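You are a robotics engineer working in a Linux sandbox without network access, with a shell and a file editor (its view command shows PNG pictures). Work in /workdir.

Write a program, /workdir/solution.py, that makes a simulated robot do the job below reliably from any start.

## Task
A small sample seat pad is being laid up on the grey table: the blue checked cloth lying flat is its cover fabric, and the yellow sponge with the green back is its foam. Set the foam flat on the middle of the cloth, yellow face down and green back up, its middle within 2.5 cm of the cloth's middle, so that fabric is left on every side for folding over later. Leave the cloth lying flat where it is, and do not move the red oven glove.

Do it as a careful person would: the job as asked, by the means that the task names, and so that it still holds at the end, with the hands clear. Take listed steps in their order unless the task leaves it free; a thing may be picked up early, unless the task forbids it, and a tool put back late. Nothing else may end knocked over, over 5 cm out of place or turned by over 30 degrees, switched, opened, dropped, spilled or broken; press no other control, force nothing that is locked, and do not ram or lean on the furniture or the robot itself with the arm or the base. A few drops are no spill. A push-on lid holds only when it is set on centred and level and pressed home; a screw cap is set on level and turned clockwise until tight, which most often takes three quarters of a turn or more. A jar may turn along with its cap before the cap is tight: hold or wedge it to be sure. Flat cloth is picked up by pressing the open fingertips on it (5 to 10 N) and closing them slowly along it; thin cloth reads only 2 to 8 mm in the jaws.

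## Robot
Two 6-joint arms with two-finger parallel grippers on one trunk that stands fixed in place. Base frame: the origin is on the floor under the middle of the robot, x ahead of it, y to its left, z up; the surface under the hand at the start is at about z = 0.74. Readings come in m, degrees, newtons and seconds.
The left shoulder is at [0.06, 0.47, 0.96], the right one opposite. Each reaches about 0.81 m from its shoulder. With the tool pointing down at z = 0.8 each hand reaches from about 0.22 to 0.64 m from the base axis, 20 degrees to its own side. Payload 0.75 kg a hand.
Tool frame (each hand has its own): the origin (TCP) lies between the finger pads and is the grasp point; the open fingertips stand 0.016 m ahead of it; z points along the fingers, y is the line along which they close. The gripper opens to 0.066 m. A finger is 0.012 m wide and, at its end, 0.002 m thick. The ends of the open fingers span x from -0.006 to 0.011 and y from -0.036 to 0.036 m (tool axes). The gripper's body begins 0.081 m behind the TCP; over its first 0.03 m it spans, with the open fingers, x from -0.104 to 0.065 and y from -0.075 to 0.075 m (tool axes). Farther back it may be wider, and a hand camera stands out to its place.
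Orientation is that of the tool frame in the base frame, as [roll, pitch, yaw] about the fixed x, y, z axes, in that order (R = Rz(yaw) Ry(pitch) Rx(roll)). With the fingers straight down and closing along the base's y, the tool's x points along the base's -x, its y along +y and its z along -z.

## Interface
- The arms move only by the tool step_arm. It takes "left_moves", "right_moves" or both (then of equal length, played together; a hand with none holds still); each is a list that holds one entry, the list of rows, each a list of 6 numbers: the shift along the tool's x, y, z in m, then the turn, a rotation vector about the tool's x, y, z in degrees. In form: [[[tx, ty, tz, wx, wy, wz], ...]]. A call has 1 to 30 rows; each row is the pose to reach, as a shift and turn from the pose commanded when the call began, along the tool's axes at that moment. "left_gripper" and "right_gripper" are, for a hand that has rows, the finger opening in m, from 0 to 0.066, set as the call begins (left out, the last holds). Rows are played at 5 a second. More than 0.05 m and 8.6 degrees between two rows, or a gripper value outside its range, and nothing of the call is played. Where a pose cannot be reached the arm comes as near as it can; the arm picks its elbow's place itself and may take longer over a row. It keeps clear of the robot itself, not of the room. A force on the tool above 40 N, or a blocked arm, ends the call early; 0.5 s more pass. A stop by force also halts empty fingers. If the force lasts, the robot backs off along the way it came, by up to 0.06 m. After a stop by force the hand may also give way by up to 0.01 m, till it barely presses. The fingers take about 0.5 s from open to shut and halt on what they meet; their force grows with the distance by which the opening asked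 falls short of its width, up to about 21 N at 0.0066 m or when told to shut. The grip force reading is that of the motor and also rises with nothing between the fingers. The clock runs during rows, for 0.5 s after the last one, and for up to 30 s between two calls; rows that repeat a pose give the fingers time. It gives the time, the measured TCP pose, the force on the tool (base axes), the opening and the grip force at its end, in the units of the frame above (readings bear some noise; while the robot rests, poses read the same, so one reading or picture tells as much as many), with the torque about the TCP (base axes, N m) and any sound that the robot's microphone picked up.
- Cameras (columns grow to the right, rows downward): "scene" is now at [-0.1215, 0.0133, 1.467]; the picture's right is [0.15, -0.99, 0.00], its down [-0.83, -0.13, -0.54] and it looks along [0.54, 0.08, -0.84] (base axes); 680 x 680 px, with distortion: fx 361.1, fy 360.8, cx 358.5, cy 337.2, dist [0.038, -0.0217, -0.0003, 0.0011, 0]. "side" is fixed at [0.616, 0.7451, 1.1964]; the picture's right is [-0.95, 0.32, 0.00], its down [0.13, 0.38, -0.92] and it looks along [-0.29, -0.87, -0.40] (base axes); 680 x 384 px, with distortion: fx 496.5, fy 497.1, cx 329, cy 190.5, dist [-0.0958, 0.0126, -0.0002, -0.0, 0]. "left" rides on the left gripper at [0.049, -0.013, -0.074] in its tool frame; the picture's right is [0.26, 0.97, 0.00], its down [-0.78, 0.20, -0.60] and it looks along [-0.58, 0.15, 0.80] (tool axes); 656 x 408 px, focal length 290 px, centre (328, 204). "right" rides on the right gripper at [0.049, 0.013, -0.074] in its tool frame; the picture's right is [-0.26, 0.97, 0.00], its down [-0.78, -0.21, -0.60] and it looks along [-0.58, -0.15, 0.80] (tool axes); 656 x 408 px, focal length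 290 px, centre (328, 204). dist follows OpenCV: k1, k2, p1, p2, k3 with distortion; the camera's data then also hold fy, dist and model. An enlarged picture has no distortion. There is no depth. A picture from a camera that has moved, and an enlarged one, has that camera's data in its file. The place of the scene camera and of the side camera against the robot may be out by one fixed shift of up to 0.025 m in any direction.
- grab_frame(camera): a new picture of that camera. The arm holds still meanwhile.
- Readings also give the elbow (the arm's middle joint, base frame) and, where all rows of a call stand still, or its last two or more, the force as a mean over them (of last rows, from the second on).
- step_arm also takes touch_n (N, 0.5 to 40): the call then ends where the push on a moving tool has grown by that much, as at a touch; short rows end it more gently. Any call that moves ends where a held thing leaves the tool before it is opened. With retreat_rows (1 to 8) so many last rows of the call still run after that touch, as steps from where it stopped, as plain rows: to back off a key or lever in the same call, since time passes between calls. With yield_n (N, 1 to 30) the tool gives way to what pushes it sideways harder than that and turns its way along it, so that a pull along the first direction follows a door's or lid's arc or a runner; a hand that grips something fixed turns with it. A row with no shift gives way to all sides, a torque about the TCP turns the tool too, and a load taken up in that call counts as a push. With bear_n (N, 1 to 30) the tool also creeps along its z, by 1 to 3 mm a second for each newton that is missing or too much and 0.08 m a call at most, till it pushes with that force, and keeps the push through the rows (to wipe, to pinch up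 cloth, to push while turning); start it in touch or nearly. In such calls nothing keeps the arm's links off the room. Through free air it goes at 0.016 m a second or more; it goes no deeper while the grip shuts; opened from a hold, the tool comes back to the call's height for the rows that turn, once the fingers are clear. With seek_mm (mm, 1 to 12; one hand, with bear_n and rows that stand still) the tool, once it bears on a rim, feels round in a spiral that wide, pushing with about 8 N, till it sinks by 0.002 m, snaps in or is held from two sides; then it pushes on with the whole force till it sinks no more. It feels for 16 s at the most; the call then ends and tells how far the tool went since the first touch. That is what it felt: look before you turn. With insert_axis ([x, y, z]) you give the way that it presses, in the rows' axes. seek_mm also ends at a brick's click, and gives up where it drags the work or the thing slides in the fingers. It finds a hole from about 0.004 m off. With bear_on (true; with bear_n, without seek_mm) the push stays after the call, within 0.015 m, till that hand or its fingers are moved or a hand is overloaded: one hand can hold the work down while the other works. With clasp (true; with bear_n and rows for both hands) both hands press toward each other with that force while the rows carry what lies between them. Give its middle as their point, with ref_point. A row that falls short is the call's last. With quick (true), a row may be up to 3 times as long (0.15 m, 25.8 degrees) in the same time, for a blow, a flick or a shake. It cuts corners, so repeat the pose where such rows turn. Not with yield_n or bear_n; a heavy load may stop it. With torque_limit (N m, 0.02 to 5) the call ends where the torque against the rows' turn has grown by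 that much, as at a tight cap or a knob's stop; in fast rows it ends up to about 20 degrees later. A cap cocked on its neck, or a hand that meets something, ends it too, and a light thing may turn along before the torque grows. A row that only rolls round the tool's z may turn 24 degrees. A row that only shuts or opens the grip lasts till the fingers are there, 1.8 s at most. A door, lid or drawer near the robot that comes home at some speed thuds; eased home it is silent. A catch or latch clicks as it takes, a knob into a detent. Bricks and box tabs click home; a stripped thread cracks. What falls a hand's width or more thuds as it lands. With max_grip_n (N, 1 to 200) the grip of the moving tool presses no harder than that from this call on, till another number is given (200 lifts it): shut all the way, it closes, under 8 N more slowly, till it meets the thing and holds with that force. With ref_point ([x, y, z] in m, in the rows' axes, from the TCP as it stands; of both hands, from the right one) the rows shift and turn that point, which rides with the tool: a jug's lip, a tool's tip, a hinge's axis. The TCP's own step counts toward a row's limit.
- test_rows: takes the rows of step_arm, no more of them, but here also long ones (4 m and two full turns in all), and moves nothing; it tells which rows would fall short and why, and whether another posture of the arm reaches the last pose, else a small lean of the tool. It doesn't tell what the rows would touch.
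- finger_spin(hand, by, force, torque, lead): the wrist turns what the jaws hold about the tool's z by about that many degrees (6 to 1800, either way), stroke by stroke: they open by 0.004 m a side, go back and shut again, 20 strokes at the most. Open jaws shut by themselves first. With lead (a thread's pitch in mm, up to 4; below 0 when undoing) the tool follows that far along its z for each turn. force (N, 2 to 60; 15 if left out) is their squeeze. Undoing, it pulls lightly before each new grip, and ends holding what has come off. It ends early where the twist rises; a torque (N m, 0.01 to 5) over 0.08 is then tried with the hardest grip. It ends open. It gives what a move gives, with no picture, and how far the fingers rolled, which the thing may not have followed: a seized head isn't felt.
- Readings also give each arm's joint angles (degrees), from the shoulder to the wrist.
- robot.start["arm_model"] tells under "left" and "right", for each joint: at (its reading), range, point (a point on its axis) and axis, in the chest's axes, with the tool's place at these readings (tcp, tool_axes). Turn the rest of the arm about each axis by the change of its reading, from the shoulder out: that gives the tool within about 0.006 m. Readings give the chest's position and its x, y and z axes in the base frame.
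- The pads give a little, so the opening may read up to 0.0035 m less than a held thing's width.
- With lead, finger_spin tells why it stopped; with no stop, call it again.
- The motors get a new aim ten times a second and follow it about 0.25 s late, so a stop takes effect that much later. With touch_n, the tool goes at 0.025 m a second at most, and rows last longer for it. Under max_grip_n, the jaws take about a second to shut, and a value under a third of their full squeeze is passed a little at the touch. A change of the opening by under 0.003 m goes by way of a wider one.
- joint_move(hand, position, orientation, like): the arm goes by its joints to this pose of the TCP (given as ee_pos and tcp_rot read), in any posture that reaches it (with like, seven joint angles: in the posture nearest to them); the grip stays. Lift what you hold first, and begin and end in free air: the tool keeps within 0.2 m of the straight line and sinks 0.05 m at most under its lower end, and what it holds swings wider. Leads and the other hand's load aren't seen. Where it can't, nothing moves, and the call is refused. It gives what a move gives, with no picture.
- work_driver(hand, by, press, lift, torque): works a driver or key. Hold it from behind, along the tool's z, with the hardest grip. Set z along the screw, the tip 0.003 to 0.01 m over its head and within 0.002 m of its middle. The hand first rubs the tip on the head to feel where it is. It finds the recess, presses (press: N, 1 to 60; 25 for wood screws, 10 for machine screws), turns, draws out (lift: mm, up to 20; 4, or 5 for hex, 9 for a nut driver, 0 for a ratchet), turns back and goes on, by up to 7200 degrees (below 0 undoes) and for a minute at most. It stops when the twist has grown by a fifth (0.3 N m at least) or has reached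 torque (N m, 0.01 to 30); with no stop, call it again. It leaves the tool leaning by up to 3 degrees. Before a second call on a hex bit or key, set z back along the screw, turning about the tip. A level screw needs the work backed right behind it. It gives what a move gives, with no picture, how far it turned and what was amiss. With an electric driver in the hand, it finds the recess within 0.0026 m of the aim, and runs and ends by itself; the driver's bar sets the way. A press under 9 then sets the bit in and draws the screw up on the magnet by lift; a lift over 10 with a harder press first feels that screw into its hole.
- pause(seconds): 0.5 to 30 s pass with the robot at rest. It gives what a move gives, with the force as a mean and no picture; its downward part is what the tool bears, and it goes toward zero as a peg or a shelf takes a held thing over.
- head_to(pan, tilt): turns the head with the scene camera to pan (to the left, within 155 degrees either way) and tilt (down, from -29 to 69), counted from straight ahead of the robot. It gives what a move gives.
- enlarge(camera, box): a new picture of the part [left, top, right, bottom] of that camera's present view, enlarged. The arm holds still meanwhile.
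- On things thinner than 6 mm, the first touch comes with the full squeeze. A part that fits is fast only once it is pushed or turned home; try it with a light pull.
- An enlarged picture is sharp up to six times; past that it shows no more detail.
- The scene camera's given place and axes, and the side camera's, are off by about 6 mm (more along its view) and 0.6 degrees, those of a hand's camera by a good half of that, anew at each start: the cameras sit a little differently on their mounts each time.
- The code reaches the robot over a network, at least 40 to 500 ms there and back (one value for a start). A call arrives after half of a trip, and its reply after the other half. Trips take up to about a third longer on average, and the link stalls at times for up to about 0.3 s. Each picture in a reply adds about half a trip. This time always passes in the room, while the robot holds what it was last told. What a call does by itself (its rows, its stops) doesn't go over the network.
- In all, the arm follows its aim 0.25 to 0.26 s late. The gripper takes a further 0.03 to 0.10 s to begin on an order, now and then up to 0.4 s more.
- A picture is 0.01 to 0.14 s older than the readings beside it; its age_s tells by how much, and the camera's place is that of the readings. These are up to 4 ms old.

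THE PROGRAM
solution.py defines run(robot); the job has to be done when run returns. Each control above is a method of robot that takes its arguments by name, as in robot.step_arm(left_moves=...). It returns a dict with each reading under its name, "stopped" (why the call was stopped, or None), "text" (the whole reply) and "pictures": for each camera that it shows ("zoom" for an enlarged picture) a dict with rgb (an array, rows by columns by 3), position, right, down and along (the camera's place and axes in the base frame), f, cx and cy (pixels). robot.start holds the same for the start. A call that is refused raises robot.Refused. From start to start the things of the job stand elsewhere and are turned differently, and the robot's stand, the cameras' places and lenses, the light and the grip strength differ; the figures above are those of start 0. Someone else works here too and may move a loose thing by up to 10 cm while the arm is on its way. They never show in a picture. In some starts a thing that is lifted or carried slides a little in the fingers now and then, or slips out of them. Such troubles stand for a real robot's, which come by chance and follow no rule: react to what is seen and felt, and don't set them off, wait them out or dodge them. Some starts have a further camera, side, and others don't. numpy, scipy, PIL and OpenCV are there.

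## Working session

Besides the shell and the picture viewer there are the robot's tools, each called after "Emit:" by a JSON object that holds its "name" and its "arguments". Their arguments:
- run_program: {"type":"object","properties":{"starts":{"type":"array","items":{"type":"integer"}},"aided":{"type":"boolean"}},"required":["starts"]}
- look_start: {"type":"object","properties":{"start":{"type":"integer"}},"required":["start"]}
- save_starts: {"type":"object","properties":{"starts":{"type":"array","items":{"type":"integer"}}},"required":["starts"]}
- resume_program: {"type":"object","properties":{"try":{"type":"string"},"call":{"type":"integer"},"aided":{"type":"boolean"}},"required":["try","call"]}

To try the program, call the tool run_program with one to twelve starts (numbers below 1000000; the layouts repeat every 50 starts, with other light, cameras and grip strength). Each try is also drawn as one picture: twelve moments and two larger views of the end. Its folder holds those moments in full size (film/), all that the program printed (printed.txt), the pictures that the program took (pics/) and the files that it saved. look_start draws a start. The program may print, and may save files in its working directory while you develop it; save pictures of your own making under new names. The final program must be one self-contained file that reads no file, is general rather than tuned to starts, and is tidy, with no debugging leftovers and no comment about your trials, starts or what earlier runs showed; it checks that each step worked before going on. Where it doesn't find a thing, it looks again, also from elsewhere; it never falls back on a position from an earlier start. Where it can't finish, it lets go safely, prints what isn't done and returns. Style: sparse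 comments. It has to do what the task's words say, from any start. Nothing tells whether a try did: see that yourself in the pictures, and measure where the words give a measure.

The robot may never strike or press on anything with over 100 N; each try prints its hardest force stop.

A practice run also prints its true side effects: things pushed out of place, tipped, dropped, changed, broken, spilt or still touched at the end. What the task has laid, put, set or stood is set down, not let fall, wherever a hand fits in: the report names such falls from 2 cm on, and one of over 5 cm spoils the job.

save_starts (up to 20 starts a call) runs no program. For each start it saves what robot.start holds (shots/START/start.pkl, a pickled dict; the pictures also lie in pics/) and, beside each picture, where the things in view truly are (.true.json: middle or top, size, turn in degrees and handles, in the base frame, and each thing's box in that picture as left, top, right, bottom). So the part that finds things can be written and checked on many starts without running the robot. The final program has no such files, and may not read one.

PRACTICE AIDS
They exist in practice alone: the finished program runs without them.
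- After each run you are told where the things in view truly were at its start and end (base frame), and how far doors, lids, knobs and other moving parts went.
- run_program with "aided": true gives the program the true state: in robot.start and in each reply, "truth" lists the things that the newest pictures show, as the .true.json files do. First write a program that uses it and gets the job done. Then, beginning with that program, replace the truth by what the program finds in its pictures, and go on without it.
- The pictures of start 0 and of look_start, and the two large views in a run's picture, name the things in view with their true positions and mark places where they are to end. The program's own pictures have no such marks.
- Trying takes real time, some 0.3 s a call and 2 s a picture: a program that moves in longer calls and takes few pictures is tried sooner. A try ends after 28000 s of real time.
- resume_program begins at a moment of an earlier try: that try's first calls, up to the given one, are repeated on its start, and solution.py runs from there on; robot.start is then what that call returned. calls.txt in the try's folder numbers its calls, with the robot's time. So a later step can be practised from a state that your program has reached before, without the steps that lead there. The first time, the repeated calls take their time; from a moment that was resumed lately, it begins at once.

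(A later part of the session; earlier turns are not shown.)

```bash
cd /workdir && cat dev/p2_arm.py dev/p3_job.py dev/spy.py dev/spy2.py dev/mk.sh
```

```text
def tool_axes(facing, tilt):
    """Fingers down, the hand camera toward the bearing `facing`, the wrist leaning that way by `tilt`."""
    return Rotation.from_euler("ZXY", [facing, 180, -tilt], degrees=True).as_matrix()


def tool_pose(xy, z, facing, tilt, part=PAD):
    """The TCP's pose that brings that part of the fingers to the place."""
    axes = tool_axes(facing, tilt)
    return at_height(xy, z) - axes @ part, axes


class Arm:
    UPPER, FORE, HAND = 0.306, 0.300, 0.200
    LOWEST_ELBOW = 9.0
    # How far friction makes each moving joint trail its aim.
    JOINT_LAG = np.radians([0.17, 1.0, 0.47, 0.3, 0.25, 0.28])

    def __init__(self, robot, readings, name):
        self.robot, self.readings, self.name = robot, readings, name
        self.model = readings["arm_model"][name]
        self.shoulder = np.add(readings["chest position"], self.model["point"][1])
        side = np.sign(self.shoulder[1])
        self.parked = np.array([0.33, 0.38 * side, 0.98]), tool_axes(110 * side, 0)
        self.lag = np.zeros(6)
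        self.lean = np.eye(3)
        self.camera_shift = None

    @property
    def position(self):
        return np.array(self.readings[f"{self.name}_ee_pos"], float)

    @property
    def read_axes(self):
        return Rotation.from_euler("xyz", self.readings[f"{self.name}_tcp_rot"], degrees=True).as_matrix()

    @property
    def axes(self):
        return self.lean @ self.read_axes

    @property
    def joints(self):
        return np.radians(np.delete(self.readings[f"{self.name}_joint angles"], 2))

    @property
    def opening(self):
        return self.readings[f"{self.name}_gripper_width"]

    def place_of(self, part):
        return self.position + self.axes @ part

    def reaches(self, position, axes, spare=0.02):
        wrist = position - self.HAND * axes[:, 2] - self.shoulder
        span = np.array([np.hypot(*wrist[:2]), wrist[2]])
        stretch = np.linalg.norm(span - self.UPPER * unit(max(self.LOWEST_ELBOW, bearing(span))))
        roll = wrap(bearing(axes[:, 0]) - bearing(-wrist))
        return stretch < self.FORE - spare and span[0] > 0.2 and wrist[0] > 0.15 and abs(roll) < 125

    def jacobian(self, joints):
        rotation, shift, axes, points = np.eye(3), np.zeros(3), [], []
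        links = (np.delete(self.model[key], 2, 0) for key in ("axis", "point", "at"))
        for angle, axis, point, at in zip(np.degrees(joints), *links):
            axes.append(rotation @ axis)
            points.append(rotation @ point + shift)
            rotation = rotation @ turn(axis * (angle - at))
            shift = points[-1] - rotation @ point
        return np.hstack([np.cross(axes, rotation @ self.model["tcp"] + shift - points), axes]).T

    def joint_change(self, joints, shift, twist):
        return np.linalg.lstsq(self.jacobian(joints), np.r_[shift, np.radians(twist)], rcond=0.005)[0]

    def rows(self, position, axes, speed):
        """Rows along a straight line, each aimed ahead by the lag of the joints that it moves."""
        shift, twist = position - self.position, turn_vector(self.lean.T @ axes @ self.read_axes.T)
        count = int(np.clip(max(np.linalg.norm(shift) * 5 / speed, np.linalg.norm(twist) / 7) + 1, 1, 22))
        joints = self.joints
        first = self.jacobian(joints) @ self.lag
        frame = turn(np.degrees(first[3:])) @ self.read_axes
        rows = [np.zeros(6)]
        for done in np.linspace(0, 1, count + 1):
            change = self.joint_change(joints, shift / count, twist / count)
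            joints = joints + change * (done > 0)
            self.lag = np.clip(self.lag + 20 * count * change, -self.JOINT_LAG, self.JOINT_LAG)
            lead = self.jacobian(joints) @ self.lag
            aim = turn(np.degrees(lead[3:])) @ turn(twist * done) @ self.read_axes
            row = np.r_[frame.T @ (shift * done + lead[:3] - first[:3]), turn_vector(frame.T @ aim)]
            step = row - rows[-1]
            parts = int(max(np.linalg.norm(step[:3]) / 0.049, np.linalg.norm(step[3:]) / 8.5)) + 1
            rows.extend(np.linspace(rows[-1], row, parts + 1)[1:])
        return np.array(rows[1:31]).tolist()

    def play(self, rows, opening=None, **options):
        if opening is not None:
            options[f"{self.name}_gripper"] = opening
        self.readings.update(self.robot.step_arm(**{f"{self.name}_moves": [rows]}, **options))
        if self.readings["stopped"]:
            self.lag = np.zeros(6)
        return not self.readings["stopped"]

    def move(self, position, axes=None, speed=0.15, within=0.03, **options):
        """Move straight, and again while still not within that distance. False after a stop."""
        axes = self.axes if axes is None else axes
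        for _ in range(3):
            if not self.play(self.rows(position, axes, speed), **options):
                return False
            off_turn = np.linalg.norm(turn_vector(axes @ self.axes.T))
            if np.linalg.norm(position - self.position) < within and off_turn < 8:
                return True
        return np.linalg.norm(position - self.position) < 0.03

    def rise(self, z, speed=0.15):
        if self.position[2] < z - 0.015:
            self.move(at_height(self.position[:2], z), speed=speed)

    def set_fingers(self, opening):
        self.play([[0.0] * 6] * 3, opening)

    def look(self):
        view = View(self.robot.grab_frame(camera=self.name)["pictures"][self.name])
        if self.camera_shift is None and self.opening > OPEN - 0.001:
            self.camera_shift = camera_shift(view, self.position, self.read_axes)
        if self.camera_shift is not None:
            view.origin += self.read_axes @ self.camera_shift
        return view

    def see_foam(self, guess):
        foam, lean = fit_foam(self.look(), guess, self.position)
        if foam is not None:
            self.lean = turn((turn_vector(self.lean) + turn_vector(lean)) / 2)
        return foam


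SQUEEZE = 0.042
GRIP_DEPTH = 0.011
CLEAR_Z = TABLE_Z + 0.12


@dataclass
class Scene:
    view: View
    cloth: Slab
    foam: Slab
    bare: float
    glove: np.ndarray

    @property
    def off_middle(self):
        return float(np.linalg.norm(self.foam.xy - self.cloth.xy))

    @property
    def foam_on_cloth(self):
        return self.foam is not None and self.bare > 0.9 and self.cloth.distance(self.foam.points()).max() < 0

    @property
    def foam_free(self):
        return self.foam_on_cloth or self.bare > 0.9

    def glove_gap(self, xy):
        return np.linalg.norm(self.glove[:, None] - np.reshape(xy, (-1, 2)), axis=-1).min(initial=1.0)


@dataclass
class Carry:
    """One pick and place; facings as in tool_axes."""
    cost: float
    arm: Arm
    facing: float
    tilt: float
    goal: np.ndarray
    goal_facing: float


class Job:
    def __init__(self, robot):
        self.robot = robot
        self.readings = dict(robot.start)
        self.arms = [Arm(robot, self.readings, name) for name in ("left", "right")]

    def park(self):
        for arm in self.arms:
            arm.rise(CLEAR_Z)
        for _ in range(2):
            away = [arm for arm in self.arms if np.linalg.norm(arm.position - arm.parked[0]) > 0.04]
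            if not away:
                return
            moves = {arm.name: arm.rows(*arm.parked, 0.2) for arm in away}
            count = max(map(len, moves.values()))
            self.readings.update(self.robot.step_arm(
                **{f"{name}_moves": [rows + rows[-1:] * (count - len(rows))] for name, rows in moves.items()},
                **{f"{name}_gripper": OPEN for name in moves}))

    def close_up(self, view, points):
        pixels = view.pixels(at_height(points, TABLE_Z + 0.01))
        box = np.clip([pixels.min(0) - 15, pixels.max(0) + 15], 0, view.rgb.shape[1::-1])
        return View(self.robot.enlarge(camera="scene", box=box.astype(int).ravel().tolist())["pictures"]["zoom"])

    def survey(self):
        """Look at the table with the hands out of the way, turning the head until cloth and foam are seen."""
        self.park()
        scene = None
        for pan in (None, 35, -35, 0):
            if pan is not None:
                self.readings.update(self.robot.head_to(pan=pan, tilt=55))
            view = View(self.robot.grab_frame(camera="scene")["pictures"]["scene"])
            cloth, foam = find_cloth(view), find_foam(view)
            if cloth is None or view.sample(np.ones_like(view.value), at_height(cloth.points(0.02), cloth.top)).min() < 0.5:
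                continue
            glove = GRID[view.map(view.red, TABLE_Z + 0.02)][::5]
            view = self.close_up(view, np.vstack([thing.points(0.02) for thing in (cloth, foam) if thing]))
            cloth, foam = find_cloth(view) or cloth, find_foam(view)
            scene = Scene(view, cloth, foam, bare_share(view, foam) if foam else 0.0, glove)
            if scene.foam_on_cloth:
                scene.foam = fit_foam(view, replace(foam, top=foam.top + CLOTH_THICK))[0]
            if scene.foam:
                break
        if scene is None:
            raise Unfinished("the cloth was not found")
        return scene

    def carries(self, arm, start, yaw, goal, goal_yaws):
        z = TABLE_Z + FOAM_THICK - GRIP_DEPTH
        for facing, goal_facing, tilt in product((yaw, yaw + 180), goal_yaws, (0, 10, 20, 30)):
            swing = abs(wrap(goal_facing - facing))
            if swing < 100 and all(arm.reaches(*tool_pose(xy, z + lift, way, tilt))
                                   for xy, way in ((start, facing), (goal, goal_facing)) for lift in (0, 0.08)):
                yield Carry(tilt + 0.4 * swing, arm, facing, tilt, goal, goal_facing)

    def plan_carry(self, scene):
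        """Straight to the cloth's middle if one hand can, else to a free spot that the other hand reaches."""
        cloth, foam = scene.cloth, scene.foam
        square = cloth.yaw + np.arange(0, 360, 90)
        plans = [plan for arm in self.arms for plan in self.carries(arm, foam.xy, foam.yaw, cloth.xy, square)]
        if not plans:
            on_table = cv2.convexHull(np.float32(np.vstack([cloth.points(), foam.points()])))
            for spot in GRID[::10, ::10].reshape(-1, 2):
                if cv2.pointPolygonTest(on_table, spot, True) < 0.03 or scene.glove_gap(spot) < 0.085:
                    continue
                for giver, taker in permutations(self.arms):
                    for plan in self.carries(giver, foam.xy, foam.yaw, spot, square):
                        over = cloth.distance(replace(foam, xy=spot, yaw=plan.goal_facing).points())
                        onward = [min((other.cost for other in self.carries(taker, spot + slip, plan.goal_facing, cloth.xy, square)), default=np.inf)
                                  for slip in (0, 0.02 * unit(bearing(spot - taker.shoulder[:2])))]
                        if (over.min() > 0.02 or over.max() < -0.02) and max(onward) < np.inf:
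                            plans.append(replace(plan, cost=plan.cost + max(onward) + 20 * np.linalg.norm(spot - cloth.xy)))
        if not plans:
            raise Unfinished("no hand can bring the foam to the cloth's middle")
        return min(plans, key=lambda plan: plan.cost)

    def line_up(self, arm, foam, tilt, stations):
        """Close in by the hand camera through stations (along the foam, height over its back).

        Returns the foam as that arm sees it, or None if it is lost from sight or has been moved.
        """
        for index, (along, height) in enumerate(stations + stations[-1:] * 4):
            pose = tool_pose(foam.world([along, 0]), foam.top + height, foam.yaw, tilt)
            if not arm.move(*pose, speed=0.08 if index else 0.2):
                return None
            seen = arm.see_foam(foam)
            if seen is None or np.linalg.norm(seen.xy - foam.xy) > (0.015 if index else 0.05):
                return None
            foam = seen
            off = foam.local(arm.place_of(PAD)[:2]) - [along, 0]
            askew = wrap(bearing(arm.axes[:, 1]) + 90 - foam.yaw)
            if index >= len(stations) - 1 and abs(off[0]) < 0.005 and abs(off[1]) < 0.0012 and abs(askew) < 2.5:
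                break
        return foam

    def grip(self, arm):
        arm.set_fingers(SQUEEZE)
        return self.holds(arm)

    def holds(self, arm):
        view = arm.look()
        between = np.array([arm.place_of(PAD + [0, y, 0]) for y in np.linspace(-0.012, 0.012, 7)])
        return arm.opening > SQUEEZE + 0.0007 and view.sample(grow(view.green | view.yellow, 4), between).mean() > 0.6

    def pick(self, arm, foam, tilt):
        foam = self.line_up(arm, foam, tilt, [(0.01 + 0.001 * tilt, 0.085), (0, 0.04), (0, 0.02)])
        if foam is None:
            return None
        if not arm.move(*tool_pose(foam.xy, foam.top - GRIP_DEPTH, foam.yaw, tilt), speed=0.04):
            return None
        if self.grip(arm):
            return foam
        arm.set_fingers(OPEN)
        return None

    def bring(self, arm, position, axes, speed):
        """Move with the foam in the fingers. Soft foam can set off a false stop, so look before giving up."""
        for _ in range(3):
            arrived = arm.move(position, axes, speed=speed, within=0.008)
            if not self.holds(arm):
                return False
            if arrived:
                return True
        return False

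    def carry(self, scene):
        plan = self.plan_carry(scene)
        arm = plan.arm
        foam = self.pick(arm, replace(scene.foam, yaw=plan.facing), plan.tilt)
        if foam is None:
            return
        goal = plan.goal + foam.xy - scene.foam.xy
        goal_facing = plan.goal_facing + foam.yaw - plan.facing
        table_z = arm.place_of(PAD)[2] - CLOTH_THICK * scene.foam_on_cloth
        set_z = table_z + CLOTH_THICK * (scene.cloth.distance(plan.goal) < 0) - 0.002
        over_glove = scene.glove_gap(np.linspace(scene.foam.xy, plan.goal, 20)) < 0.05
        high_z = table_z + (0.045 if over_glove else 0.028)
        if (self.bring(arm, *tool_pose(foam.xy, high_z, foam.yaw, plan.tilt), 0.06)
                and self.bring(arm, *tool_pose(goal, high_z, goal_facing, plan.tilt), 0.1)):
            arm.move(*tool_pose(goal, set_z, goal_facing, plan.tilt), speed=0.04)
        self.set_down(arm, set_z)

    def set_down(self, arm, z):
        for _ in range(3):
            short = arm.place_of(PAD)[2] - z
            if short < 0.003 or not self.holds(arm):
                break
            arm.move(arm.position - short * UP, speed=0.04)
        arm.set_fingers(OPEN)

    def draw_out(self, scene):
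        """Take the foam by the end that shows and slide it out from under the cloth's edge."""
        cloth, tilt = scene.cloth, 45
        ends = [replace(scene.foam, yaw=scene.foam.yaw + half_turn) for half_turn in (0, 180)]
        foam = max(ends, key=lambda end: cloth.distance(end.world([0.1, 0])))
        pull = next(d for d in np.arange(0.03, 0.4, 0.005) if cloth.distance(foam.points() + d * unit(foam.yaw)).min() > 0.03)
        hold = FOAM_HALF[0] - 0.02
        arms = [arm for arm in self.arms if all(arm.reaches(*tool_pose(foam.world([hold + d, 0]), foam.top, foam.yaw, tilt)) for d in (0, pull))]
        if not arms:
            raise Unfinished("the foam is under the cloth and out of reach")
        arm = arms[0]
        foam = self.line_up(arm, foam, tilt, [(0.11, 0.06), (0.08, 0.02), (0.068, -GRIP_DEPTH + 0.003)])
        if foam is None:
            return
        z = foam.top - GRIP_DEPTH
        if not arm.move(*tool_pose(foam.world([hold, 0]), z, foam.yaw, tilt), speed=0.04):
            return
        if self.grip(arm):
            self.bring(arm, *tool_pose(foam.world([hold + pull, 0]), z + 0.002, foam.yaw, tilt), 0.04)
        arm.set_fingers(OPEN)
        arm.move(arm.position + at_height(0.04 * unit(foam.yaw), 0.01), speed=0.08)

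    def work(self):
        for _ in range(8):
            scene = self.survey()
            if scene.foam is None:
                raise Unfinished("the foam was not found")
            if scene.foam_on_cloth and scene.off_middle < 0.014:
                return
            if scene.foam_free:
                self.carry(scene)
            else:
                self.draw_out(scene)
        raise Unfinished("the foam is not on the cloth's middle")


def run(robot):
    job = Job(robot)
    try:
        job.work()
        print("Done: the foam lies on the middle of the cloth.")
    except Unfinished as reason:
        print(f"Not done: {reason}.")


# ---------------- dev only ----------------
import pickle as _pk, time as _time
np.set_printoptions(precision=4, suppress=True, linewidth=220)


class Spy:
    def __init__(s, robot):
        s.r = robot; s.start = robot.start; s.Refused = robot.Refused; s.n = 0; s.truth = {}; s.last = {k: v for k, v in robot.start.items() if k != 'pictures'}
        s.note(robot.start)
    def note(s, rep):
        for x in rep.get('truth') or []: s.truth[x['name']] = x
    def tr(s):
        o = ''
        if 'sponge' in s.truth:
            t = s.truth['sponge']; c = np.array(t['corners']); e = max((c[1] - c[0], c[2] - c[1]), key=lambda v: np.hypot(*v[:2]))
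            o += f" | S{t['centre']} yaw{bearing(e) % 180:.0f} top{t['top_z']}"
        if 'tea towel' in s.truth:
            t = s.truth['tea towel']; o += f" C{t['centre']} top{t['top_z']} open{t['lies_open']}"
        return o
    def peek(s, p, half=0.12, cam='side'):
        pic = s.start['pictures'][cam]; v = View.__new__(View)
        d = np.array(p) - pic['position']; z = d @ pic['along']; u = np.array([d @ pic['right'], d @ pic['down']]) / z * pic['f'] + [pic['cx'], pic['cy']]; h = half / z * pic['f']
        H, W = pic['rgb'].shape[:2]
        try: s.enlarge(camera=cam, box=[int(max(0, u[0] - h)), int(max(0, u[1] - h * H / W)), int(min(W, u[0] + h)), int(min(H, u[1] + h * H / W))])
        except Exception as e: print('peek', e)
    def __getattr__(s, name):
        f = getattr(s.r, name)
        def g(**kw):
            s.n += 1
            rep = f(**kw); s.note(rep); s.last.update({k: v for k, v in rep.items() if k != 'pictures'})
            o = f"  #{s.n} {name}"
            if name == 'step_arm':
                o = f"  #{s.n} t{rep['time_s']}"
                for h in ('left', 'right'):
                    if h + '_moves' in kw:
                        o += f" {h[0]} n{len(kw[h + '_moves'][0])} p{rep[h + '_ee_pos']} r{rep[h + '_tcp_rot']} F{rep[h + '_ft_force']} w{rep[h + '_gripper_width']} g{rep[h + '_gripper_force']}"
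            if rep.get('pictures'):
                _pk.dump(dict(s.last, pictures=rep['pictures']), open(f"c{s.n:03d}_{kw.get('camera')}.pkl", 'wb')); o += ' ' + str(kw.get('camera'))
            print((o + s.tr()).replace(', ', ','), rep['stopped'] or '')
            return rep
        return g


def _trace(owner, name, args=False):
    f = owner[name] if isinstance(owner, dict) else getattr(owner, name)
    def fmt(r):
        if isinstance(r, Slab): return f"<{r.xy} yaw{r.yaw:.1f} top{r.top:.4f}>"
        if isinstance(r, tuple): return '(' + ' '.join(map(fmt, r)) + ')'
        if isinstance(r, np.ndarray) and r.shape == (3, 3): return 'rv' + str(turn_vector(r).round(1))
        if isinstance(r, np.ndarray) and r.size > 12: return 'arr'
        if isinstance(r, Arm): return r.name
        if isinstance(r, float): return f"{r:.4f}"
        return str(r) if r is None or isinstance(r, (int, bool, np.bool_, np.ndarray, str)) else type(r).__name__
    def g(*a, **k):
        if args: print('>>', name, fmt(a))
        r = f(*a, **k); print('  =', name, fmt(r)); return r
    if isinstance(owner, dict): owner[name] = g
    else: setattr(owner, name, g)


for _n in ('find_cloth', 'fit_foam', 'camera_shift', 'bare_share'):
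    _trace(globals(), _n)


for _n in ('carry', 'draw_out', 'line_up', 'holds', 'set_down'):
    _trace(Job, _n, _n != 'holds')
_pc = Job.plan_carry
def _pc2(s, sc):
    t = _time.process_time(); p = _pc(s, sc); print('PLAN', p.arm.name, round(p.facing), p.tilt, p.goal, round(p.goal_facing), f'cpu {_time.process_time() - t:.1f}'); return p
Job.plan_carry = _pc2
_sf = Arm.see_foam
def _sf2(s, g):
    f = _sf(s, g)
    if f: print('     pad at', f.local(s.place_of(PAD)[:2]), 'height %.4f' % (s.place_of(PAD)[2] - f.top))
    return f
Arm.see_foam = _sf2
_mv = Arm.move
def _mv2(s, p, *a, **k):
    r = _mv(s, p, *a, **k); print('     move err mm', ((s.position - p) * 1000).round(1)); return r
Arm.move = _mv2
_st = Arm.set_fingers
def _st2(s, o):
    r = _st(s, o); s.robot.peek(s.position, .2); return r
Arm.set_fingers = _st2
_run = run
def run(robot):
    _run(Spy(robot)); print('\n' * 1500 + '.' )
cd /workdir; cat dev/p1_see.py dev/p2_arm.py dev/p3_job.py "$@" > solution.py; python3 -m py_compile solution.py; date
```

Emit:
{"name": "run_program", "arguments": {"starts": [0,1,15,22], "aided": true}}

```text
start 0: the program ran to its end; ended at 37 s after 28 calls; force stops 0; side effects: none; picture: runs/008_start0/film.png
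truly, at the start (base frame, m): sponge middle [0.299, 0.03, 0.756]; staff table top [0.43, -0.225, 0.74], turned 90.0 degrees; tea towel middle [0.37, -0.152, 0.743], its own corners [[0.537, -0.266, 0.741], [0.535, -0.261, 0.743], [0.528, -0.262, 0.744], [0.524, -0.262, 0.746]], 26% lying open; oven glove middle [0.568, 0.08, 0.754], turned 90.0 degrees
truly, at the end (base frame, m): sponge middle [0.36, -0.144, 0.76]; staff table top [0.43, -0.225, 0.74], turned 90.0 degrees; tea towel middle [0.37, -0.152, 0.743], its own corners [[0.537, -0.266, 0.741], [0.535, -0.261, 0.743], [0.528, -0.262, 0.744], [0.524, -0.262, 0.746]], 26% lying open
43] top0.756 open0.26 
  = set_down None
  = carry None
  #25 t33.4 r n4 p[0.3585,-0.1394,0.8603] r[-179.8,0.4,-91.1] F[-1.2,-1.5,-7.4] w0.0656 g0.1 | S[0.36,-0.144,0.76] yaw90 top0.776 C[0.37,-0.152,0.743] top0.756 open0.26 
     move err mm [-0.2  2.1  0.3]
  #26 t35.9 r n8 p[0.3285,-0.3802,0.9814] r[-180.0,1.4,-110.1] F[11.9,3.8,0.5] w0.0656 g0.2 | S[0.36,-0.144,0.76] yaw90 top0.776 C[0.37,-0.152,0.743] top0.756 open0.26 
  #27 grab_frame scene | S[0.36,-0.144,0.76] yaw90 top0.776 C[0.37,-0.152,0.743] top0.756 open0.26 
  = find_cloth <[ 0.36   -0.1544] yaw0.6 top0.7460>
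  = fit_foam (<[ 0.3543 -0.1496] yaw90.5 top0.7710> rv[0. 0. 0.])
  #28 enlarge scene | S[0.36,-0.144,0.76] yaw90 top0.776 C[0.37,-0.152,0.743] top0.756 open0.26 
  = find_cloth <[ 0.3597 -0.1554] yaw0.7 top0.7460>
  = fit_foam (<[ 0.3574 -0.1509] yaw89.7 top0.7710> rv[0. 0. 0.])
  = bare_share 1.0000
  = fit_foam (<[ 0.3533 -0.1495] yaw89.8 top0.7770> rv[0. 0. 0.])
Done: the foam lies on the middle of the cloth.




























































































































































































































































































































































































































































































































































































































































































































































































































































































































































































































































































































































































































































































































































































































































































































































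.

start 1: the program ran to its end; ended at 53 s after 40 calls; force stops 0; side effects: none; picture: runs/008_start1/film.png
truly, at the start (base frame, m): sponge middle [0.411, 0.243, 0.756]; staff table top [0.43, -0.175, 0.74], turned 90.0 degrees; tea towel middle [0.37, -0.102, 0.743], its own corners [[0.537, -0.216, 0.741], [0.535, -0.211, 0.743], [0.529, -0.212, 0.744], [0.524, -0.212, 0.746]], 26% lying open; oven glove middle [0.568, 0.125, 0.754], turned 90.0 degrees
truly, at the end (base frame, m): sponge middle [0.356, -0.089, 0.76]; staff table top [0.43, -0.175, 0.74], turned 90.0 degrees; tea towel middle [0.37, -0.102, 0.743], its own corners [[0.537, -0.216, 0.741], [0.535, -0.211, 0.743], [0.529, -0.212, 0.744], [0.524, -0.212, 0.746]], 26% lying open; oven glove middle [0.568, 0.125, 0.754], turned 90.0 degrees
43] top0.756 open0.26 
  = set_down None
  = carry None
  #37 t47.6 l n4 p[0.3557,-0.0868,0.8571] r[178.3,15.9,85.6] F[-2.4,3.4,-8.4] w0.0658 g0.1 | S[0.356,-0.089,0.76] yaw90 top0.776 C[0.37,-0.102,0.743] top0.756 open0.26 
     move err mm [-2.2  1.4 -2.9]
  #38 t51.3 l n14 p[0.3306,0.3803,0.98] r[178.0,-0.3,110.0] F[12.5,-5.7,1.1] w0.0658 g0.0 | S[0.356,-0.089,0.76] yaw90 top0.776 C[0.37,-0.102,0.743] top0.756 open0.26 
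  #39 grab_frame scene | S[0.356,-0.089,0.76] yaw90 top0.776 C[0.37,-0.102,0.743] top0.756 open0.26 
  = find_cloth <[ 0.3367 -0.0989] yaw0.0 top0.7460>
  = fit_foam (<[ 0.3266 -0.0908] yaw90.1 top0.7710> rv[0. 0. 0.])
  #40 enlarge scene | S[0.356,-0.089,0.76] yaw90 top0.776 C[0.37,-0.102,0.743] top0.756 open0.26 
  = find_cloth <[ 0.3347 -0.1001] yaw0.2 top0.7460>
  = fit_foam (<[ 0.3305 -0.0908] yaw89.6 top0.7710> rv[0. 0. 0.])
  = bare_share 1.0000
  = fit_foam (<[ 0.3264 -0.0902] yaw89.6 top0.7770> rv[0. 0. 0.])
Done: the foam lies on the middle of the cloth.




























































































































































































































































































































































































































































































































































































































































































































































































































































































































































































































































































































































































































































































































































































































































































































































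.

start 15: the program ran to its end; ended at 192 s after 154 calls; force stops 0; side effects: none; picture: runs/008_start15/film.png
truly, at the start (base frame, m): sponge middle [0.305, 0.228, 0.756]; staff table top [0.43, -0.175, 0.74], turned 90.0 degrees; tea towel middle [0.37, -0.102, 0.743], its own corners [[0.537, -0.216, 0.741], [0.535, -0.211, 0.743], [0.529, -0.212, 0.744], [0.524, -0.212, 0.746]], 26% lying open; oven glove middle [0.66, 0.179, 0.754], turned 91.0 degrees
truly, at the end (base frame, m): sponge middle [0.294, 0.247, 0.756]; staff table top [0.43, -0.175, 0.74], turned 90.0 degrees; tea towel middle [0.37, -0.102, 0.743], its own corners [[0.537, -0.216, 0.741], [0.535, -0.211, 0.743], [0.529, -0.212, 0.744], [0.524, -0.212, 0.746]], 26% lying open; oven glove middle [0.66, 0.179, 0.754], turned 91.0 degrees
manded pose is now the measured one
     move err mm [-2.3  1.9 -2.4]
  #149 grab_frame left | S[0.29,0.245,0.779] yaw93 top0.797 C[0.37,-0.102,0.743] top0.756 open0.26 
  = holds True
  #150 t187.5 l n2 p[0.287,0.2481,0.796] r[179.6,27.8,91.2] F[-3.8,0.9,-6.3] w0.0422 g5.3 | S[0.293,0.244,0.78] yaw93 top0.798 C[0.37,-0.102,0.743] top0.756 open0.26 
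     move err mm [ 0.4  0.8 -1.8]
  #151 grab_frame left | S[0.294,0.244,0.78] yaw93 top0.798 C[0.37,-0.102,0.743] top0.756 open0.26 
  = holds False
>> set_down (Job left 0.7666)
  #152 grab_frame left | S[0.294,0.244,0.78] yaw93 top0.798 C[0.37,-0.102,0.743] top0.756 open0.26 
  = holds False
  #153 t191.1 l n3 p[0.2881,0.2479,0.7964] r[179.6,27.9,91.2] F[-2.2,-0.5,0.1] w0.0658 g0.1 | S[0.294,0.247,0.756] yaw93 top0.772 C[0.37,-0.102,0.743] top0.756 open0.26 
  #154 enlarge side | S[0.294,0.247,0.756] yaw93 top0.772 C[0.37,-0.102,0.743] top0.756 open0.26 
  = set_down None
  = carry None
Not done: the foam is not on the cloth's middle.




























































































































































































































































































































































































































































































































































































































































































































































































































































































































































































































































































































































































































































































































































































































































































































































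.

start 22: the program ran to its end; ended at 73 s after 64 calls; force stops 0; side effects: sponge tipped; picture: runs/008_start22/film.png
truly, at the start (base frame, m): sponge middle [0.308, 0.126, 0.756]; staff table top [0.53, -0.275, 0.74], turned 90.0 degrees; tea towel middle [0.47, -0.202, 0.743], its own corners [[0.637, -0.316, 0.741], [0.635, -0.311, 0.743], [0.628, -0.312, 0.744], [0.624, -0.312, 0.746]], 26% lying open; oven glove middle [0.509, 0.079, 0.754], turned 90.0 degrees
truly, at the end (base frame, m): sponge middle [0.482, -0.173, 0.776]; staff table top [0.53, -0.275, 0.74], turned 90.0 degrees; tea towel middle [0.532, -0.297, 0.744], its own corners [[0.713, -0.38, 0.741], [0.71, -0.376, 0.743], [0.704, -0.378, 0.744], [0.699, -0.379, 0.746]], 25% lying open; oven glove middle [0.509, 0.079, 0.754], turned 90.0 degrees
814 C[0.532,-0.298,0.744] top0.774 open0.25 
  = set_down None
  = carry None
  #61 t69.8 r n4 p[0.4776,-0.2089,0.8562] r[177.2,31.5,-90.0] F[-2.5,-0.4,-9.8] w0.0659 g0.1 | S[0.482,-0.173,0.776] yaw77 top0.812 C[0.532,-0.297,0.744] top0.771 open0.25 
     move err mm [-1.7 -2.2 -3.8]
  #62 t72.1 r n8 p[0.3303,-0.378,0.9833] r[178.3,1.8,-110.2] F[12.8,5.4,1.6] w0.0659 g0.1 | S[0.482,-0.173,0.776] yaw77 top0.812 C[0.532,-0.297,0.744] top0.771 open0.25 
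  #63 grab_frame scene | S[0.482,-0.173,0.776] yaw77 top0.812 C[0.532,-0.297,0.744] top0.771 open0.25 
  = find_cloth <[ 0.509  -0.2805] yaw10.7 top0.7460>
  = fit_foam (<[ 0.4829 -0.1648] yaw81.0 top0.7710> rv[0. 0. 0.])
  #64 enlarge scene | S[0.482,-0.173,0.776] yaw77 top0.812 C[0.532,-0.297,0.744] top0.771 open0.25 
  = find_cloth <[ 0.5086 -0.2801] yaw10.7 top0.7460>
  = fit_foam (<[ 0.4817 -0.166 ] yaw82.3 top0.7710> rv[0. 0. 0.])
  = bare_share 0.1495
>> draw_out (Job Scene)
Not done: the foam is under the cloth and out of reach.




























































































































































































































































































































































































































































































































































































































































































































































































































































































































































































































































































































































































































































































































































































































































































































































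.
```

```bash
cd /workdir && grep -v '^$' runs/008_start0/printed.txt | cut -c1-230
```

```text
  #1 t3.1 l n12 p[0.3291,0.3788,0.9813] r[-179.7,1.0,110.1] F[11.9,-3.7,4.4] w0.0656 g0.0 r n12 p[0.3295,-0.38,0.9808] r[179.9,0.2,-110.4] F[12.6,3.5,1.3] w0.0661 g0.1 | S[0.299,0.03,0.756] yaw90 top0.772 C[0.37,-0.152,0.743] top0
  #2 grab_frame scene | S[0.299,0.03,0.756] yaw90 top0.772 C[0.37,-0.152,0.743] top0.756 open0.26 
  = find_cloth <[ 0.36   -0.1544] yaw0.7 top0.7460>
  = fit_foam (<[0.2949 0.0201] yaw89.9 top0.7710> rv[0. 0. 0.])
  #3 enlarge scene | S[0.299,0.03,0.756] yaw90 top0.772 C[0.37,-0.152,0.743] top0.756 open0.26 
  = find_cloth <[ 0.3598 -0.1547] yaw0.6 top0.7460>
  = fit_foam (<[0.2951 0.0201] yaw89.9 top0.7710> rv[0. 0. 0.])
  = bare_share 1.0000
>> carry (Job Scene)
PLAN right 270 0 [ 0.3598 -0.1547] 271 cpu 0.0
>> line_up (Job right <[0.2951 0.0201] yaw269.9 top0.7710> 0 list)
  #4 t8.1 r n12 p[0.2942,0.0091,0.8526] r[-179.4,-1.6,-89.8] F[-9.0,-18.9,-0.8] w0.0661 g0.0 | S[0.299,0.03,0.756] yaw90 top0.772 C[0.37,-0.152,0.743] top0.756 open0.26 
     move err mm [-0.9 -5.  -9.4]
  #5 grab_frame right | S[0.299,0.03,0.756] yaw90 top0.772 C[0.37,-0.152,0.743] top0.756 open0.26 
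  = camera_shift [ 0.0038  0.0049 -0.0026]
  = fit_foam (<[0.2941 0.0298] yaw267.9 top0.7790> rv[-0.4  1.   0. ])
     pad at [0.0249 0.001 ] height 0.0677
  #6 t10.4 r n4 p[0.294,0.0367,0.825] r[-179.7,0.5,-92.1] F[-5.3,-14.3,2.0] w0.0661 g0.1 | S[0.299,0.03,0.756] yaw90 top0.772 C[0.37,-0.152,0.743] top0.756 open0.26 
     move err mm [-0.3  2.9 -0. ]
  #7 grab_frame right | S[0.299,0.03,0.756] yaw90 top0.772 C[0.37,-0.152,0.743] top0.756 open0.26 
  = fit_foam (<[0.2938 0.0289] yaw267.9 top0.7781> rv[-1.   0.2  0. ])
     pad at [-0.0038 -0.0001] height 0.0409
  #8 t12.4 r n3 p[0.2938,0.0314,0.8039] r[-179.8,0.7,-92.1] F[2.0,4.6,5.2] w0.0661 g0.1 | S[0.299,0.03,0.756] yaw90 top0.772 C[0.37,-0.152,0.743] top0.756 open0.26 
     move err mm [-0.1 -1.5 -0.2]
  #9 grab_frame right | S[0.299,0.03,0.756] yaw90 top0.772 C[0.37,-0.152,0.743] top0.756 open0.26 
  = fit_foam (<[0.2939 0.0293] yaw267.8 top0.7768> rv[-0.2  0.3  0. ])
     pad at [ 0.0019 -0.0001] height 0.0210
  = line_up <[0.2939 0.0293] yaw267.8 top0.7768>
  #10 t14.9 r n6 p[0.2948,0.0339,0.7713] r[-179.5,0.1,-92.1] F[-8.9,-20.3,4.3] w0.0661 g0.1 | S[0.299,0.03,0.756] yaw90 top0.772 C[0.37,-0.152,0.743] top0.756 open0.26 
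     move err mm [ 0.8  0.6 -0.5]
  #11 t16.5 r n3 p[0.2955,0.0347,0.7716] r[-179.2,0.2,-92.1] F[-2.5,-6.6,4.0] w0.0433 g5.3 | S[0.299,0.03,0.757] yaw90 top0.772 C[0.37,-0.152,0.743] top0.756 open0.26 
  #12 enlarge side | S[0.299,0.03,0.757] yaw90 top0.772 C[0.37,-0.152,0.743] top0.756 open0.26 
  #13 grab_frame right | S[0.299,0.03,0.757] yaw90 top0.772 C[0.37,-0.152,0.743] top0.756 open0.26 
  = holds True
  #14 t20.1 r n4 p[0.2924,0.0294,0.7942] r[179.4,-0.1,-92.3] F[3.5,8.8,0.1] w0.0468 g3.7 | S[0.296,0.025,0.777] yaw89 top0.794 C[0.37,-0.152,0.743] top0.756 open0.26 stopped in row 4 (right hand): the held thing left the tool; the
     move err mm [-1.6 -3.9 -5.4]
  #15 grab_frame right | S[0.296,0.025,0.776] yaw90 top0.794 C[0.37,-0.152,0.743] top0.756 open0.26 
  = holds True
  #16 t21.9 r n2 p[0.2943,0.0339,0.8015] r[-179.7,0.2,-92.2] F[-3.5,-9.1,-4.7] w0.0442 g4.7 | S[0.298,0.029,0.784] yaw90 top0.801 C[0.37,-0.152,0.743] top0.756 open0.26 
     move err mm [0.3 0.6 1.9]
  #17 grab_frame right | S[0.298,0.03,0.785] yaw90 top0.802 C[0.37,-0.152,0.743] top0.756 open0.26 
  = holds True
  #18 t25.4 r n11 p[0.356,-0.1421,0.7952] r[179.9,0.8,-91.6] F[10.5,11.8,-5.9] w0.0442 g4.4 | S[0.358,-0.145,0.777] yaw91 top0.795 C[0.37,-0.152,0.743] top0.756 open0.26 
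     move err mm [-2.6 -0.6 -4.4]
  #19 grab_frame right | S[0.358,-0.146,0.777] yaw91 top0.795 C[0.37,-0.152,0.743] top0.756 open0.26 
  = holds True
  #20 t27.5 r n4 p[0.3603,-0.14,0.7787] r[-179.3,0.8,-91.6] F[-7.5,-8.5,5.4] w0.0442 g4.9 | S[0.362,-0.143,0.761] yaw91 top0.778 C[0.37,-0.152,0.743] top0.756 open0.26 
     move err mm [1.7 1.5 3.1]
>> set_down (Job right 0.7696)
  #21 grab_frame right | S[0.362,-0.143,0.761] yaw90 top0.778 C[0.37,-0.152,0.743] top0.756 open0.26 
  = holds True
  #22 t29.7 r n2 p[0.3595,-0.1407,0.7757] r[-179.3,0.5,-91.4] F[2.7,2.3,7.1] w0.0437 g5.3 | S[0.362,-0.143,0.76] yaw91 top0.776 C[0.37,-0.152,0.743] top0.756 open0.26 
     move err mm [-0.8 -0.7  0.1]
  #23 t31.4 r n3 p[0.3587,-0.1415,0.7732] r[-179.5,0.3,-91.4] F[2.1,0.7,4.1] w0.0656 g0.1 | S[0.361,-0.143,0.76] yaw91 top0.776 C[0.37,-0.152,0.743] top0.756 open0.26 
  #24 enlarge side | S[0.361,-0.143,0.76] yaw91 top0.776 C[0.37,-0.152,0.743] top0.756 open0.26 
  = set_down None
  = carry None
  #25 t33.4 r n4 p[0.3585,-0.1394,0.8603] r[-179.8,0.4,-91.1] F[-1.2,-1.5,-7.4] w0.0656 g0.1 | S[0.36,-0.144,0.76] yaw90 top0.776 C[0.37,-0.152,0.743] top0.756 open0.26 
     move err mm [-0.2  2.1  0.3]
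  #26 t35.9 r n8 p[0.3285,-0.3802,0.9814] r[-180.0,1.4,-110.1] F[11.9,3.8,0.5] w0.0656 g0.2 | S[0.36,-0.144,0.76] yaw90 top0.776 C[0.37,-0.152,0.743] top0.756 open0.26 
  #27 grab_frame scene | S[0.36,-0.144,0.76] yaw90 top0.776 C[0.37,-0.152,0.743] top0.756 open0.26 
  = find_cloth <[ 0.36   -0.1544] yaw0.6 top0.7460>
  = fit_foam (<[ 0.3543 -0.1496] yaw90.5 top0.7710> rv[0. 0. 0.])
  #28 enlarge scene | S[0.36,-0.144,0.76] yaw90 top0.776 C[0.37,-0.152,0.743] top0.756 open0.26 
  = find_cloth <[ 0.3597 -0.1554] yaw0.7 top0.7460>
  = fit_foam (<[ 0.3574 -0.1509] yaw89.7 top0.7710> rv[0. 0. 0.])
  = bare_share 1.0000
  = fit_foam (<[ 0.3533 -0.1495] yaw89.8 top0.7770> rv[0. 0. 0.])
Done: the foam lies on the middle of the cloth.
.
```

```bash
cd /workdir && grep -v '^$' runs/008_start22/printed.txt | sed 's/ open0.2[0-9]//; s/the commanded pose is now the measured one//' | cut -c1-230 | grep -v 'grab_frame\|enlarge'
```

```text
  #1 t3.0 l n12 p[0.3286,0.3778,0.981] r[-179.7,1.0,110.1] F[12.3,-4.7,2.7] w0.0661 g0.1 r n12 p[0.3285,-0.3786,0.9795] r[179.4,0.6,-110.0] F[14.5,5.7,2.7] w0.0662 g0.1 | S[0.308,0.126,0.756] yaw90 top0.772 C[0.47,-0.202,0.743] to
  = find_cloth <[ 0.4491 -0.1861] yaw0.6 top0.7460>
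  = fit_foam (<[0.2884 0.1345] yaw90.6 top0.7710> rv[0. 0. 0.])
  = find_cloth <[ 0.45   -0.1863] yaw1.1 top0.7460>
  = fit_foam (<[0.2896 0.1345] yaw89.7 top0.7710> rv[0. 0. 0.])
  = bare_share 1.0000
>> carry (Job Scene)
PLAN right 270 30 [ 0.45   -0.1863] 271 cpu 0.0
>> line_up (Job right <[0.2896 0.1345] yaw269.7 top0.7710> 30 list)
  #4 t7.8 r n14 p[0.2918,0.0893,0.8522] r[-179.6,28.8,-89.9] F[-8.7,-18.6,0.8] w0.0662 g0.0 | S[0.308,0.126,0.756] yaw90 top0.772 C[0.47,-0.202,0.743] top0.756 
     move err mm [  2.4  -5.7 -11. ]
  = camera_shift [0.0044 0.0025 0.0004]
  = fit_foam (<[0.3133 0.1147] yaw270.9 top0.7826> rv[-1.6 -2.3  0. ])
     pad at [ 0.0258 -0.0217] height 0.0625
  #6 t9.6 r n4 p[0.3138,0.1158,0.8296] r[178.5,30.4,-90.1] F[-12.6,-22.2,1.6] w0.0662 g0.2 | S[0.308,0.126,0.756] yaw90 top0.772 C[0.47,-0.202,0.743] top0.756 
     move err mm [ 0.5  0.6 -0.2]
  = fit_foam (<[0.3144 0.1145] yaw271.0 top0.7831> rv[-1.7 -2.1  0. ])
     pad at [-0.0007 -0.0005] height 0.0393
  #8 t11.1 r n3 p[0.3145,0.1158,0.8095] r[178.2,31.2,-89.8] F[2.6,4.8,4.9] w0.0662 g0.1 | S[0.308,0.126,0.756] yaw90 top0.772 C[0.47,-0.202,0.743] top0.756 
     move err mm [ 0.1  0.8 -0.8]
  = fit_foam (<[0.3155 0.1144] yaw270.8 top0.7825> rv[-1.9 -2.   0. ])
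     pad at [-0.0009 -0.0009] height 0.0198
  = line_up <[0.3155 0.1144] yaw270.8 top0.7825>
  #10 t13.0 r n5 p[0.3174,0.1159,0.7833] r[178.3,32.0,-90.0] F[3.3,5.1,6.2] w0.0662 g0.1 | S[0.31,0.126,0.758] yaw91 top0.778 C[0.47,-0.202,0.743] top0.756 
     move err mm [2.  1.  4.6]
  #11 t14.2 r n3 p[0.3175,0.1159,0.7823] r[178.4,32.2,-90.1] F[-2.1,-3.8,0.2] w0.0457 g4.1 | S[0.31,0.126,0.757] yaw90 top0.776 C[0.47,-0.202,0.743] top0.756 stopped in row 2 (right hand): the held thing left the tool; 
  = holds True
  #14 t16.5 r n4 p[0.3135,0.1135,0.8027] r[177.5,31.1,-90.2] F[1.1,1.8,-7.9] w0.0421 g0.9 | S[0.313,0.124,0.767] yaw91 top0.794 C[0.47,-0.202,0.743] top0.756 
     move err mm [-1.9 -1.4 -7.6]
  = holds False
>> set_down (Job right 0.7791)
  = holds False
  #17 t18.5 r n3 p[0.3132,0.1142,0.8045] r[177.5,31.1,-90.1] F[-2.1,-3.8,-7.6] w0.0661 g0.0 | S[0.303,0.124,0.756] yaw91 top0.772 C[0.47,-0.202,0.743] top0.756 
  = set_down None
  = carry None
  #19 t19.9 r n3 p[0.3133,0.1137,0.8568] r[177.3,30.9,-90.2] F[-0.8,-2.7,-8.1] w0.0661 g0.1 | S[0.303,0.124,0.756] yaw91 top0.772 C[0.47,-0.202,0.743] top0.756 
     move err mm [ 0.1 -0.5 -3.2]
  #20 t23.3 r n14 p[0.3261,-0.3809,0.9826] r[177.3,3.0,-110.0] F[13.0,4.5,1.0] w0.0661 g0.2 | S[0.303,0.124,0.756] yaw91 top0.772 C[0.47,-0.202,0.743] top0.756 
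  = find_cloth <[ 0.4491 -0.187 ] yaw0.7 top0.7460>
  = fit_foam (<[0.2853 0.1317] yaw90.5 top0.7710> rv[0. 0. 0.])
  = find_cloth <[ 0.4498 -0.1862] yaw1.1 top0.7460>
  = fit_foam (<[0.2846 0.1318] yaw90.4 top0.7710> rv[0. 0. 0.])
  = bare_share 1.0000
>> carry (Job Scene)
PLAN right 270 30 [ 0.4498 -0.1862] 271 cpu 0.0
>> line_up (Job right <[0.2846 0.1318] yaw270.4 top0.7710> 30 list)
  #23 t28.0 r n14 p[0.2905,0.0888,0.8507] r[178.1,30.3,-91.0] F[-10.2,-18.3,1.6] w0.0661 g0.0 | S[0.303,0.124,0.756] yaw91 top0.772 C[0.47,-0.202,0.743] top0.756 
     move err mm [  5.6  -3.5 -12.5]
  = fit_foam (<[0.3077 0.1124] yaw271.3 top0.7824> rv[-2.1 -1.1  0. ])
     pad at [ 0.0239 -0.0178] height 0.0611
  #25 t29.7 r n4 p[0.3072,0.1121,0.8297] r[178.4,31.5,-89.6] F[-12.8,-20.9,2.1] w0.0661 g0.0 | S[0.303,0.124,0.756] yaw91 top0.772 C[0.47,-0.202,0.743] top0.756 
     move err mm [-0.5 -0.8  0.1]
  = fit_foam (<[0.3105 0.113 ] yaw271.5 top0.7835> rv[-1.8 -2.1  0. ])
     pad at [ 0.0013 -0.0033] height 0.0390
  #27 t31.4 r n3 p[0.3115,0.1154,0.8109] r[178.0,32.2,-89.3] F[-12.0,-20.0,3.5] w0.0661 g0.0 | S[0.303,0.124,0.756] yaw91 top0.772 C[0.47,-0.202,0.743] top0.756 
     move err mm [1.  2.  0.2]
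  = fit_foam (<[0.3117 0.1122] yaw271.3 top0.7826> rv[-2.  -1.8  0. ])
     pad at [-0.0028 -0.0001] height 0.0211
  = line_up <[0.3117 0.1122] yaw271.3 top0.7826>
  #29 t33.4 r n6 p[0.3144,0.112,0.7821] r[178.3,32.1,-89.6] F[1.8,1.9,6.3] w0.0661 g0.1 | S[0.306,0.123,0.76] yaw90 top0.781 C[0.47,-0.202,0.743] top0.756 
     move err mm [ 2.8 -0.6  3.3]
  #30 t34.7 r n3 p[0.3142,0.1129,0.7821] r[178.5,32.4,-89.6] F[3.7,6.7,-0.3] w0.0457 g3.8 | S[0.306,0.124,0.759] yaw90 top0.78 C[0.47,-0.202,0.743] top0.756 stopped in row 2 (right hand): the held thing left the tool; 
  = holds True
  #33 t37.2 r n4 p[0.311,0.1113,0.8022] r[177.4,31.0,-90.2] F[3.7,5.7,-2.9] w0.0449 g0.9 | S[0.308,0.122,0.769] yaw89 top0.798 C[0.47,-0.202,0.743] top0.756 
  #34 t38.5 r n2 p[0.3115,0.1118,0.8089] r[178.0,31.9,-89.7] F[14.4,25.1,-7.2] w0.0422 g0.0 | S[0.311,0.123,0.77] yaw90 top0.8 C[0.47,-0.202,0.743] top0.756 
     move err mm [-0.1 -0.8 -1.2]
  = holds False
>> set_down (Job right 0.7789)
  = holds False
  #37 t40.2 r n3 p[0.3116,0.1116,0.81] r[178.1,32.2,-89.6] F[12.6,23.2,-6.5] w0.0662 g0.0 | S[0.298,0.123,0.756] yaw89 top0.772 C[0.47,-0.202,0.743] top0.756 
  = set_down None
  = carry None
  #39 t41.6 r n3 p[0.3121,0.1115,0.8598] r[177.9,32.0,-89.7] F[-1.1,-2.0,-8.3] w0.0662 g0.1 | S[0.298,0.123,0.756] yaw89 top0.772 C[0.47,-0.202,0.743] top0.756 
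     move err mm [ 0.5 -0.1 -0.2]
  #40 t45.0 r n14 p[0.3263,-0.38,0.9799] r[177.4,3.0,-109.9] F[13.6,5.3,0.9] w0.0662 g0.1 | S[0.298,0.123,0.756] yaw89 top0.772 C[0.47,-0.202,0.743] top0.756 
  = find_cloth <[ 0.4491 -0.1869] yaw0.7 top0.7460>
  = fit_foam (<[0.2797 0.1315] yaw90.0 top0.7710> rv[0. 0. 0.])
  = find_cloth <[ 0.4499 -0.1862] yaw1.1 top0.7460>
  = fit_foam (<[0.2799 0.1313] yaw89.3 top0.7710> rv[0. 0. 0.])
  = bare_share 1.0000
>> carry (Job Scene)
PLAN right 269 30 [ 0.4499 -0.1862] 271 cpu 0.0
>> line_up (Job right <[0.2799 0.1313] yaw269.3 top0.7710> 30 list)
  #43 t49.9 r n14 p[0.2827,0.0907,0.8549] r[178.3,30.8,-91.7] F[-9.4,-18.3,2.3] w0.0662 g0.0 | S[0.298,0.123,0.756] yaw89 top0.772 C[0.47,-0.202,0.743] top0.756 
     move err mm [ 3.2 -1.1 -8.3]
  = fit_foam (<[0.3034 0.1108] yaw270.3 top0.7830> rv[-1.7 -1.9  0. ])
     pad at [ 0.0206 -0.0207] height 0.0648
  #45 t51.6 r n4 p[0.3038,0.1091,0.8308] r[177.8,31.7,-90.8] F[-12.2,-21.3,2.1] w0.0662 g0.0 | S[0.298,0.123,0.756] yaw89 top0.772 C[0.47,-0.202,0.743] top0.756 
     move err mm [ 0.4 -2.2  0.7]
  = fit_foam (<[0.3052 0.111 ] yaw270.4 top0.7824> rv[-1.8 -1.9  0. ])
     pad at [ 0.0024 -0.0014] height 0.0412
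  #47 t53.2 r n3 p[0.3066,0.1137,0.8113] r[177.7,32.1,-91.1] F[-7.3,-13.8,4.1] w0.0662 g0.1 | S[0.298,0.123,0.756] yaw89 top0.772 C[0.47,-0.202,0.743] top0.756 
     move err mm [1.4 2.2 1.7]
  = fit_foam (<[0.3064 0.1109] yaw270.2 top0.7808> rv[-1.6 -2.   0. ])
     pad at [-0.0023  0.0002] height 0.0233
  = line_up <[0.3064 0.1109] yaw270.2 top0.7808>
  #49 t55.4 r n6 p[0.3092,0.1106,0.7785] r[178.2,31.9,-90.8] F[1.3,-0.5,7.6] w0.0662 g0.0 | S[0.302,0.122,0.76] yaw89 top0.783 C[0.47,-0.202,0.743] top0.756 
     move err mm [ 2.8 -0.8  1.5]
  #50 t56.7 r n3 p[0.3111,0.1094,0.7777] r[178.4,31.8,-90.7] F[0.0,-2.0,1.5] w0.0436 g5.2 | S[0.303,0.122,0.761] yaw89 top0.787 C[0.47,-0.202,0.743] top0.756 stopped in row 2 (right hand): the held thing left the tool; 
  = holds True
  #53 t59.2 r n4 p[0.3053,0.1095,0.7994] r[177.3,31.0,-91.1] F[6.7,10.9,-2.4] w0.0441 g4.4 | S[0.302,0.121,0.771] yaw87 top0.802 C[0.47,-0.202,0.743] top0.756 
     move err mm [-1.1 -1.9 -6.3]
  = holds True
  #55 t64.3 r n19 p[0.4733,-0.2016,0.8067] r[177.6,33.3,-88.7] F[-15.5,-4.6,4.0] w0.0428 g1.6 | S[0.468,-0.19,0.777] yaw88 top0.814 C[0.529,-0.292,0.745] top0.779 
     move err mm [-3.1  4.4  1. ]
  = holds True
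  #57 t66.7 r n5 p[0.48,-0.2036,0.7879] r[178.6,32.4,-89.0] F[-5.6,-1.5,10.1] w0.0394 g3.0 | S[0.473,-0.192,0.765] yaw90 top0.798 C[0.534,-0.298,0.745] top0.779 
     move err mm [3.6 2.4 6.2]
>> set_down (Job right 0.7745)
  = holds False
  #59 t68.3 r n3 p[0.4793,-0.2067,0.7833] r[178.4,31.6,-88.7] F[-8.6,-2.7,5.6] w0.0659 g0.0 | S[0.488,-0.177,0.777] yaw79 top0.814 C[0.532,-0.298,0.744] top0.774 
  = set_down None
  = carry None
  #61 t69.8 r n4 p[0.4776,-0.2089,0.8562] r[177.2,31.5,-90.0] F[-2.5,-0.4,-9.8] w0.0659 g0.1 | S[0.482,-0.173,0.776] yaw77 top0.812 C[0.532,-0.297,0.744] top0.771 
     move err mm [-1.7 -2.2 -3.8]
  #62 t72.1 r n8 p[0.3303,-0.378,0.9833] r[178.3,1.8,-110.2] F[12.8,5.4,1.6] w0.0659 g0.1 | S[0.482,-0.173,0.776] yaw77 top0.812 C[0.532,-0.297,0.744] top0.771 
  = find_cloth <[ 0.509  -0.2805] yaw10.7 top0.7460>
  = fit_foam (<[ 0.4829 -0.1648] yaw81.0 top0.7710> rv[0. 0. 0.])
  = find_cloth <[ 0.5086 -0.2801] yaw10.7 top0.7460>
  = fit_foam (<[ 0.4817 -0.166 ] yaw82.3 top0.7710> rv[0. 0. 0.])
  = bare_share 0.1495
>> draw_out (Job Scene)
Not done: the foam is under the cloth and out of reach.
.
```

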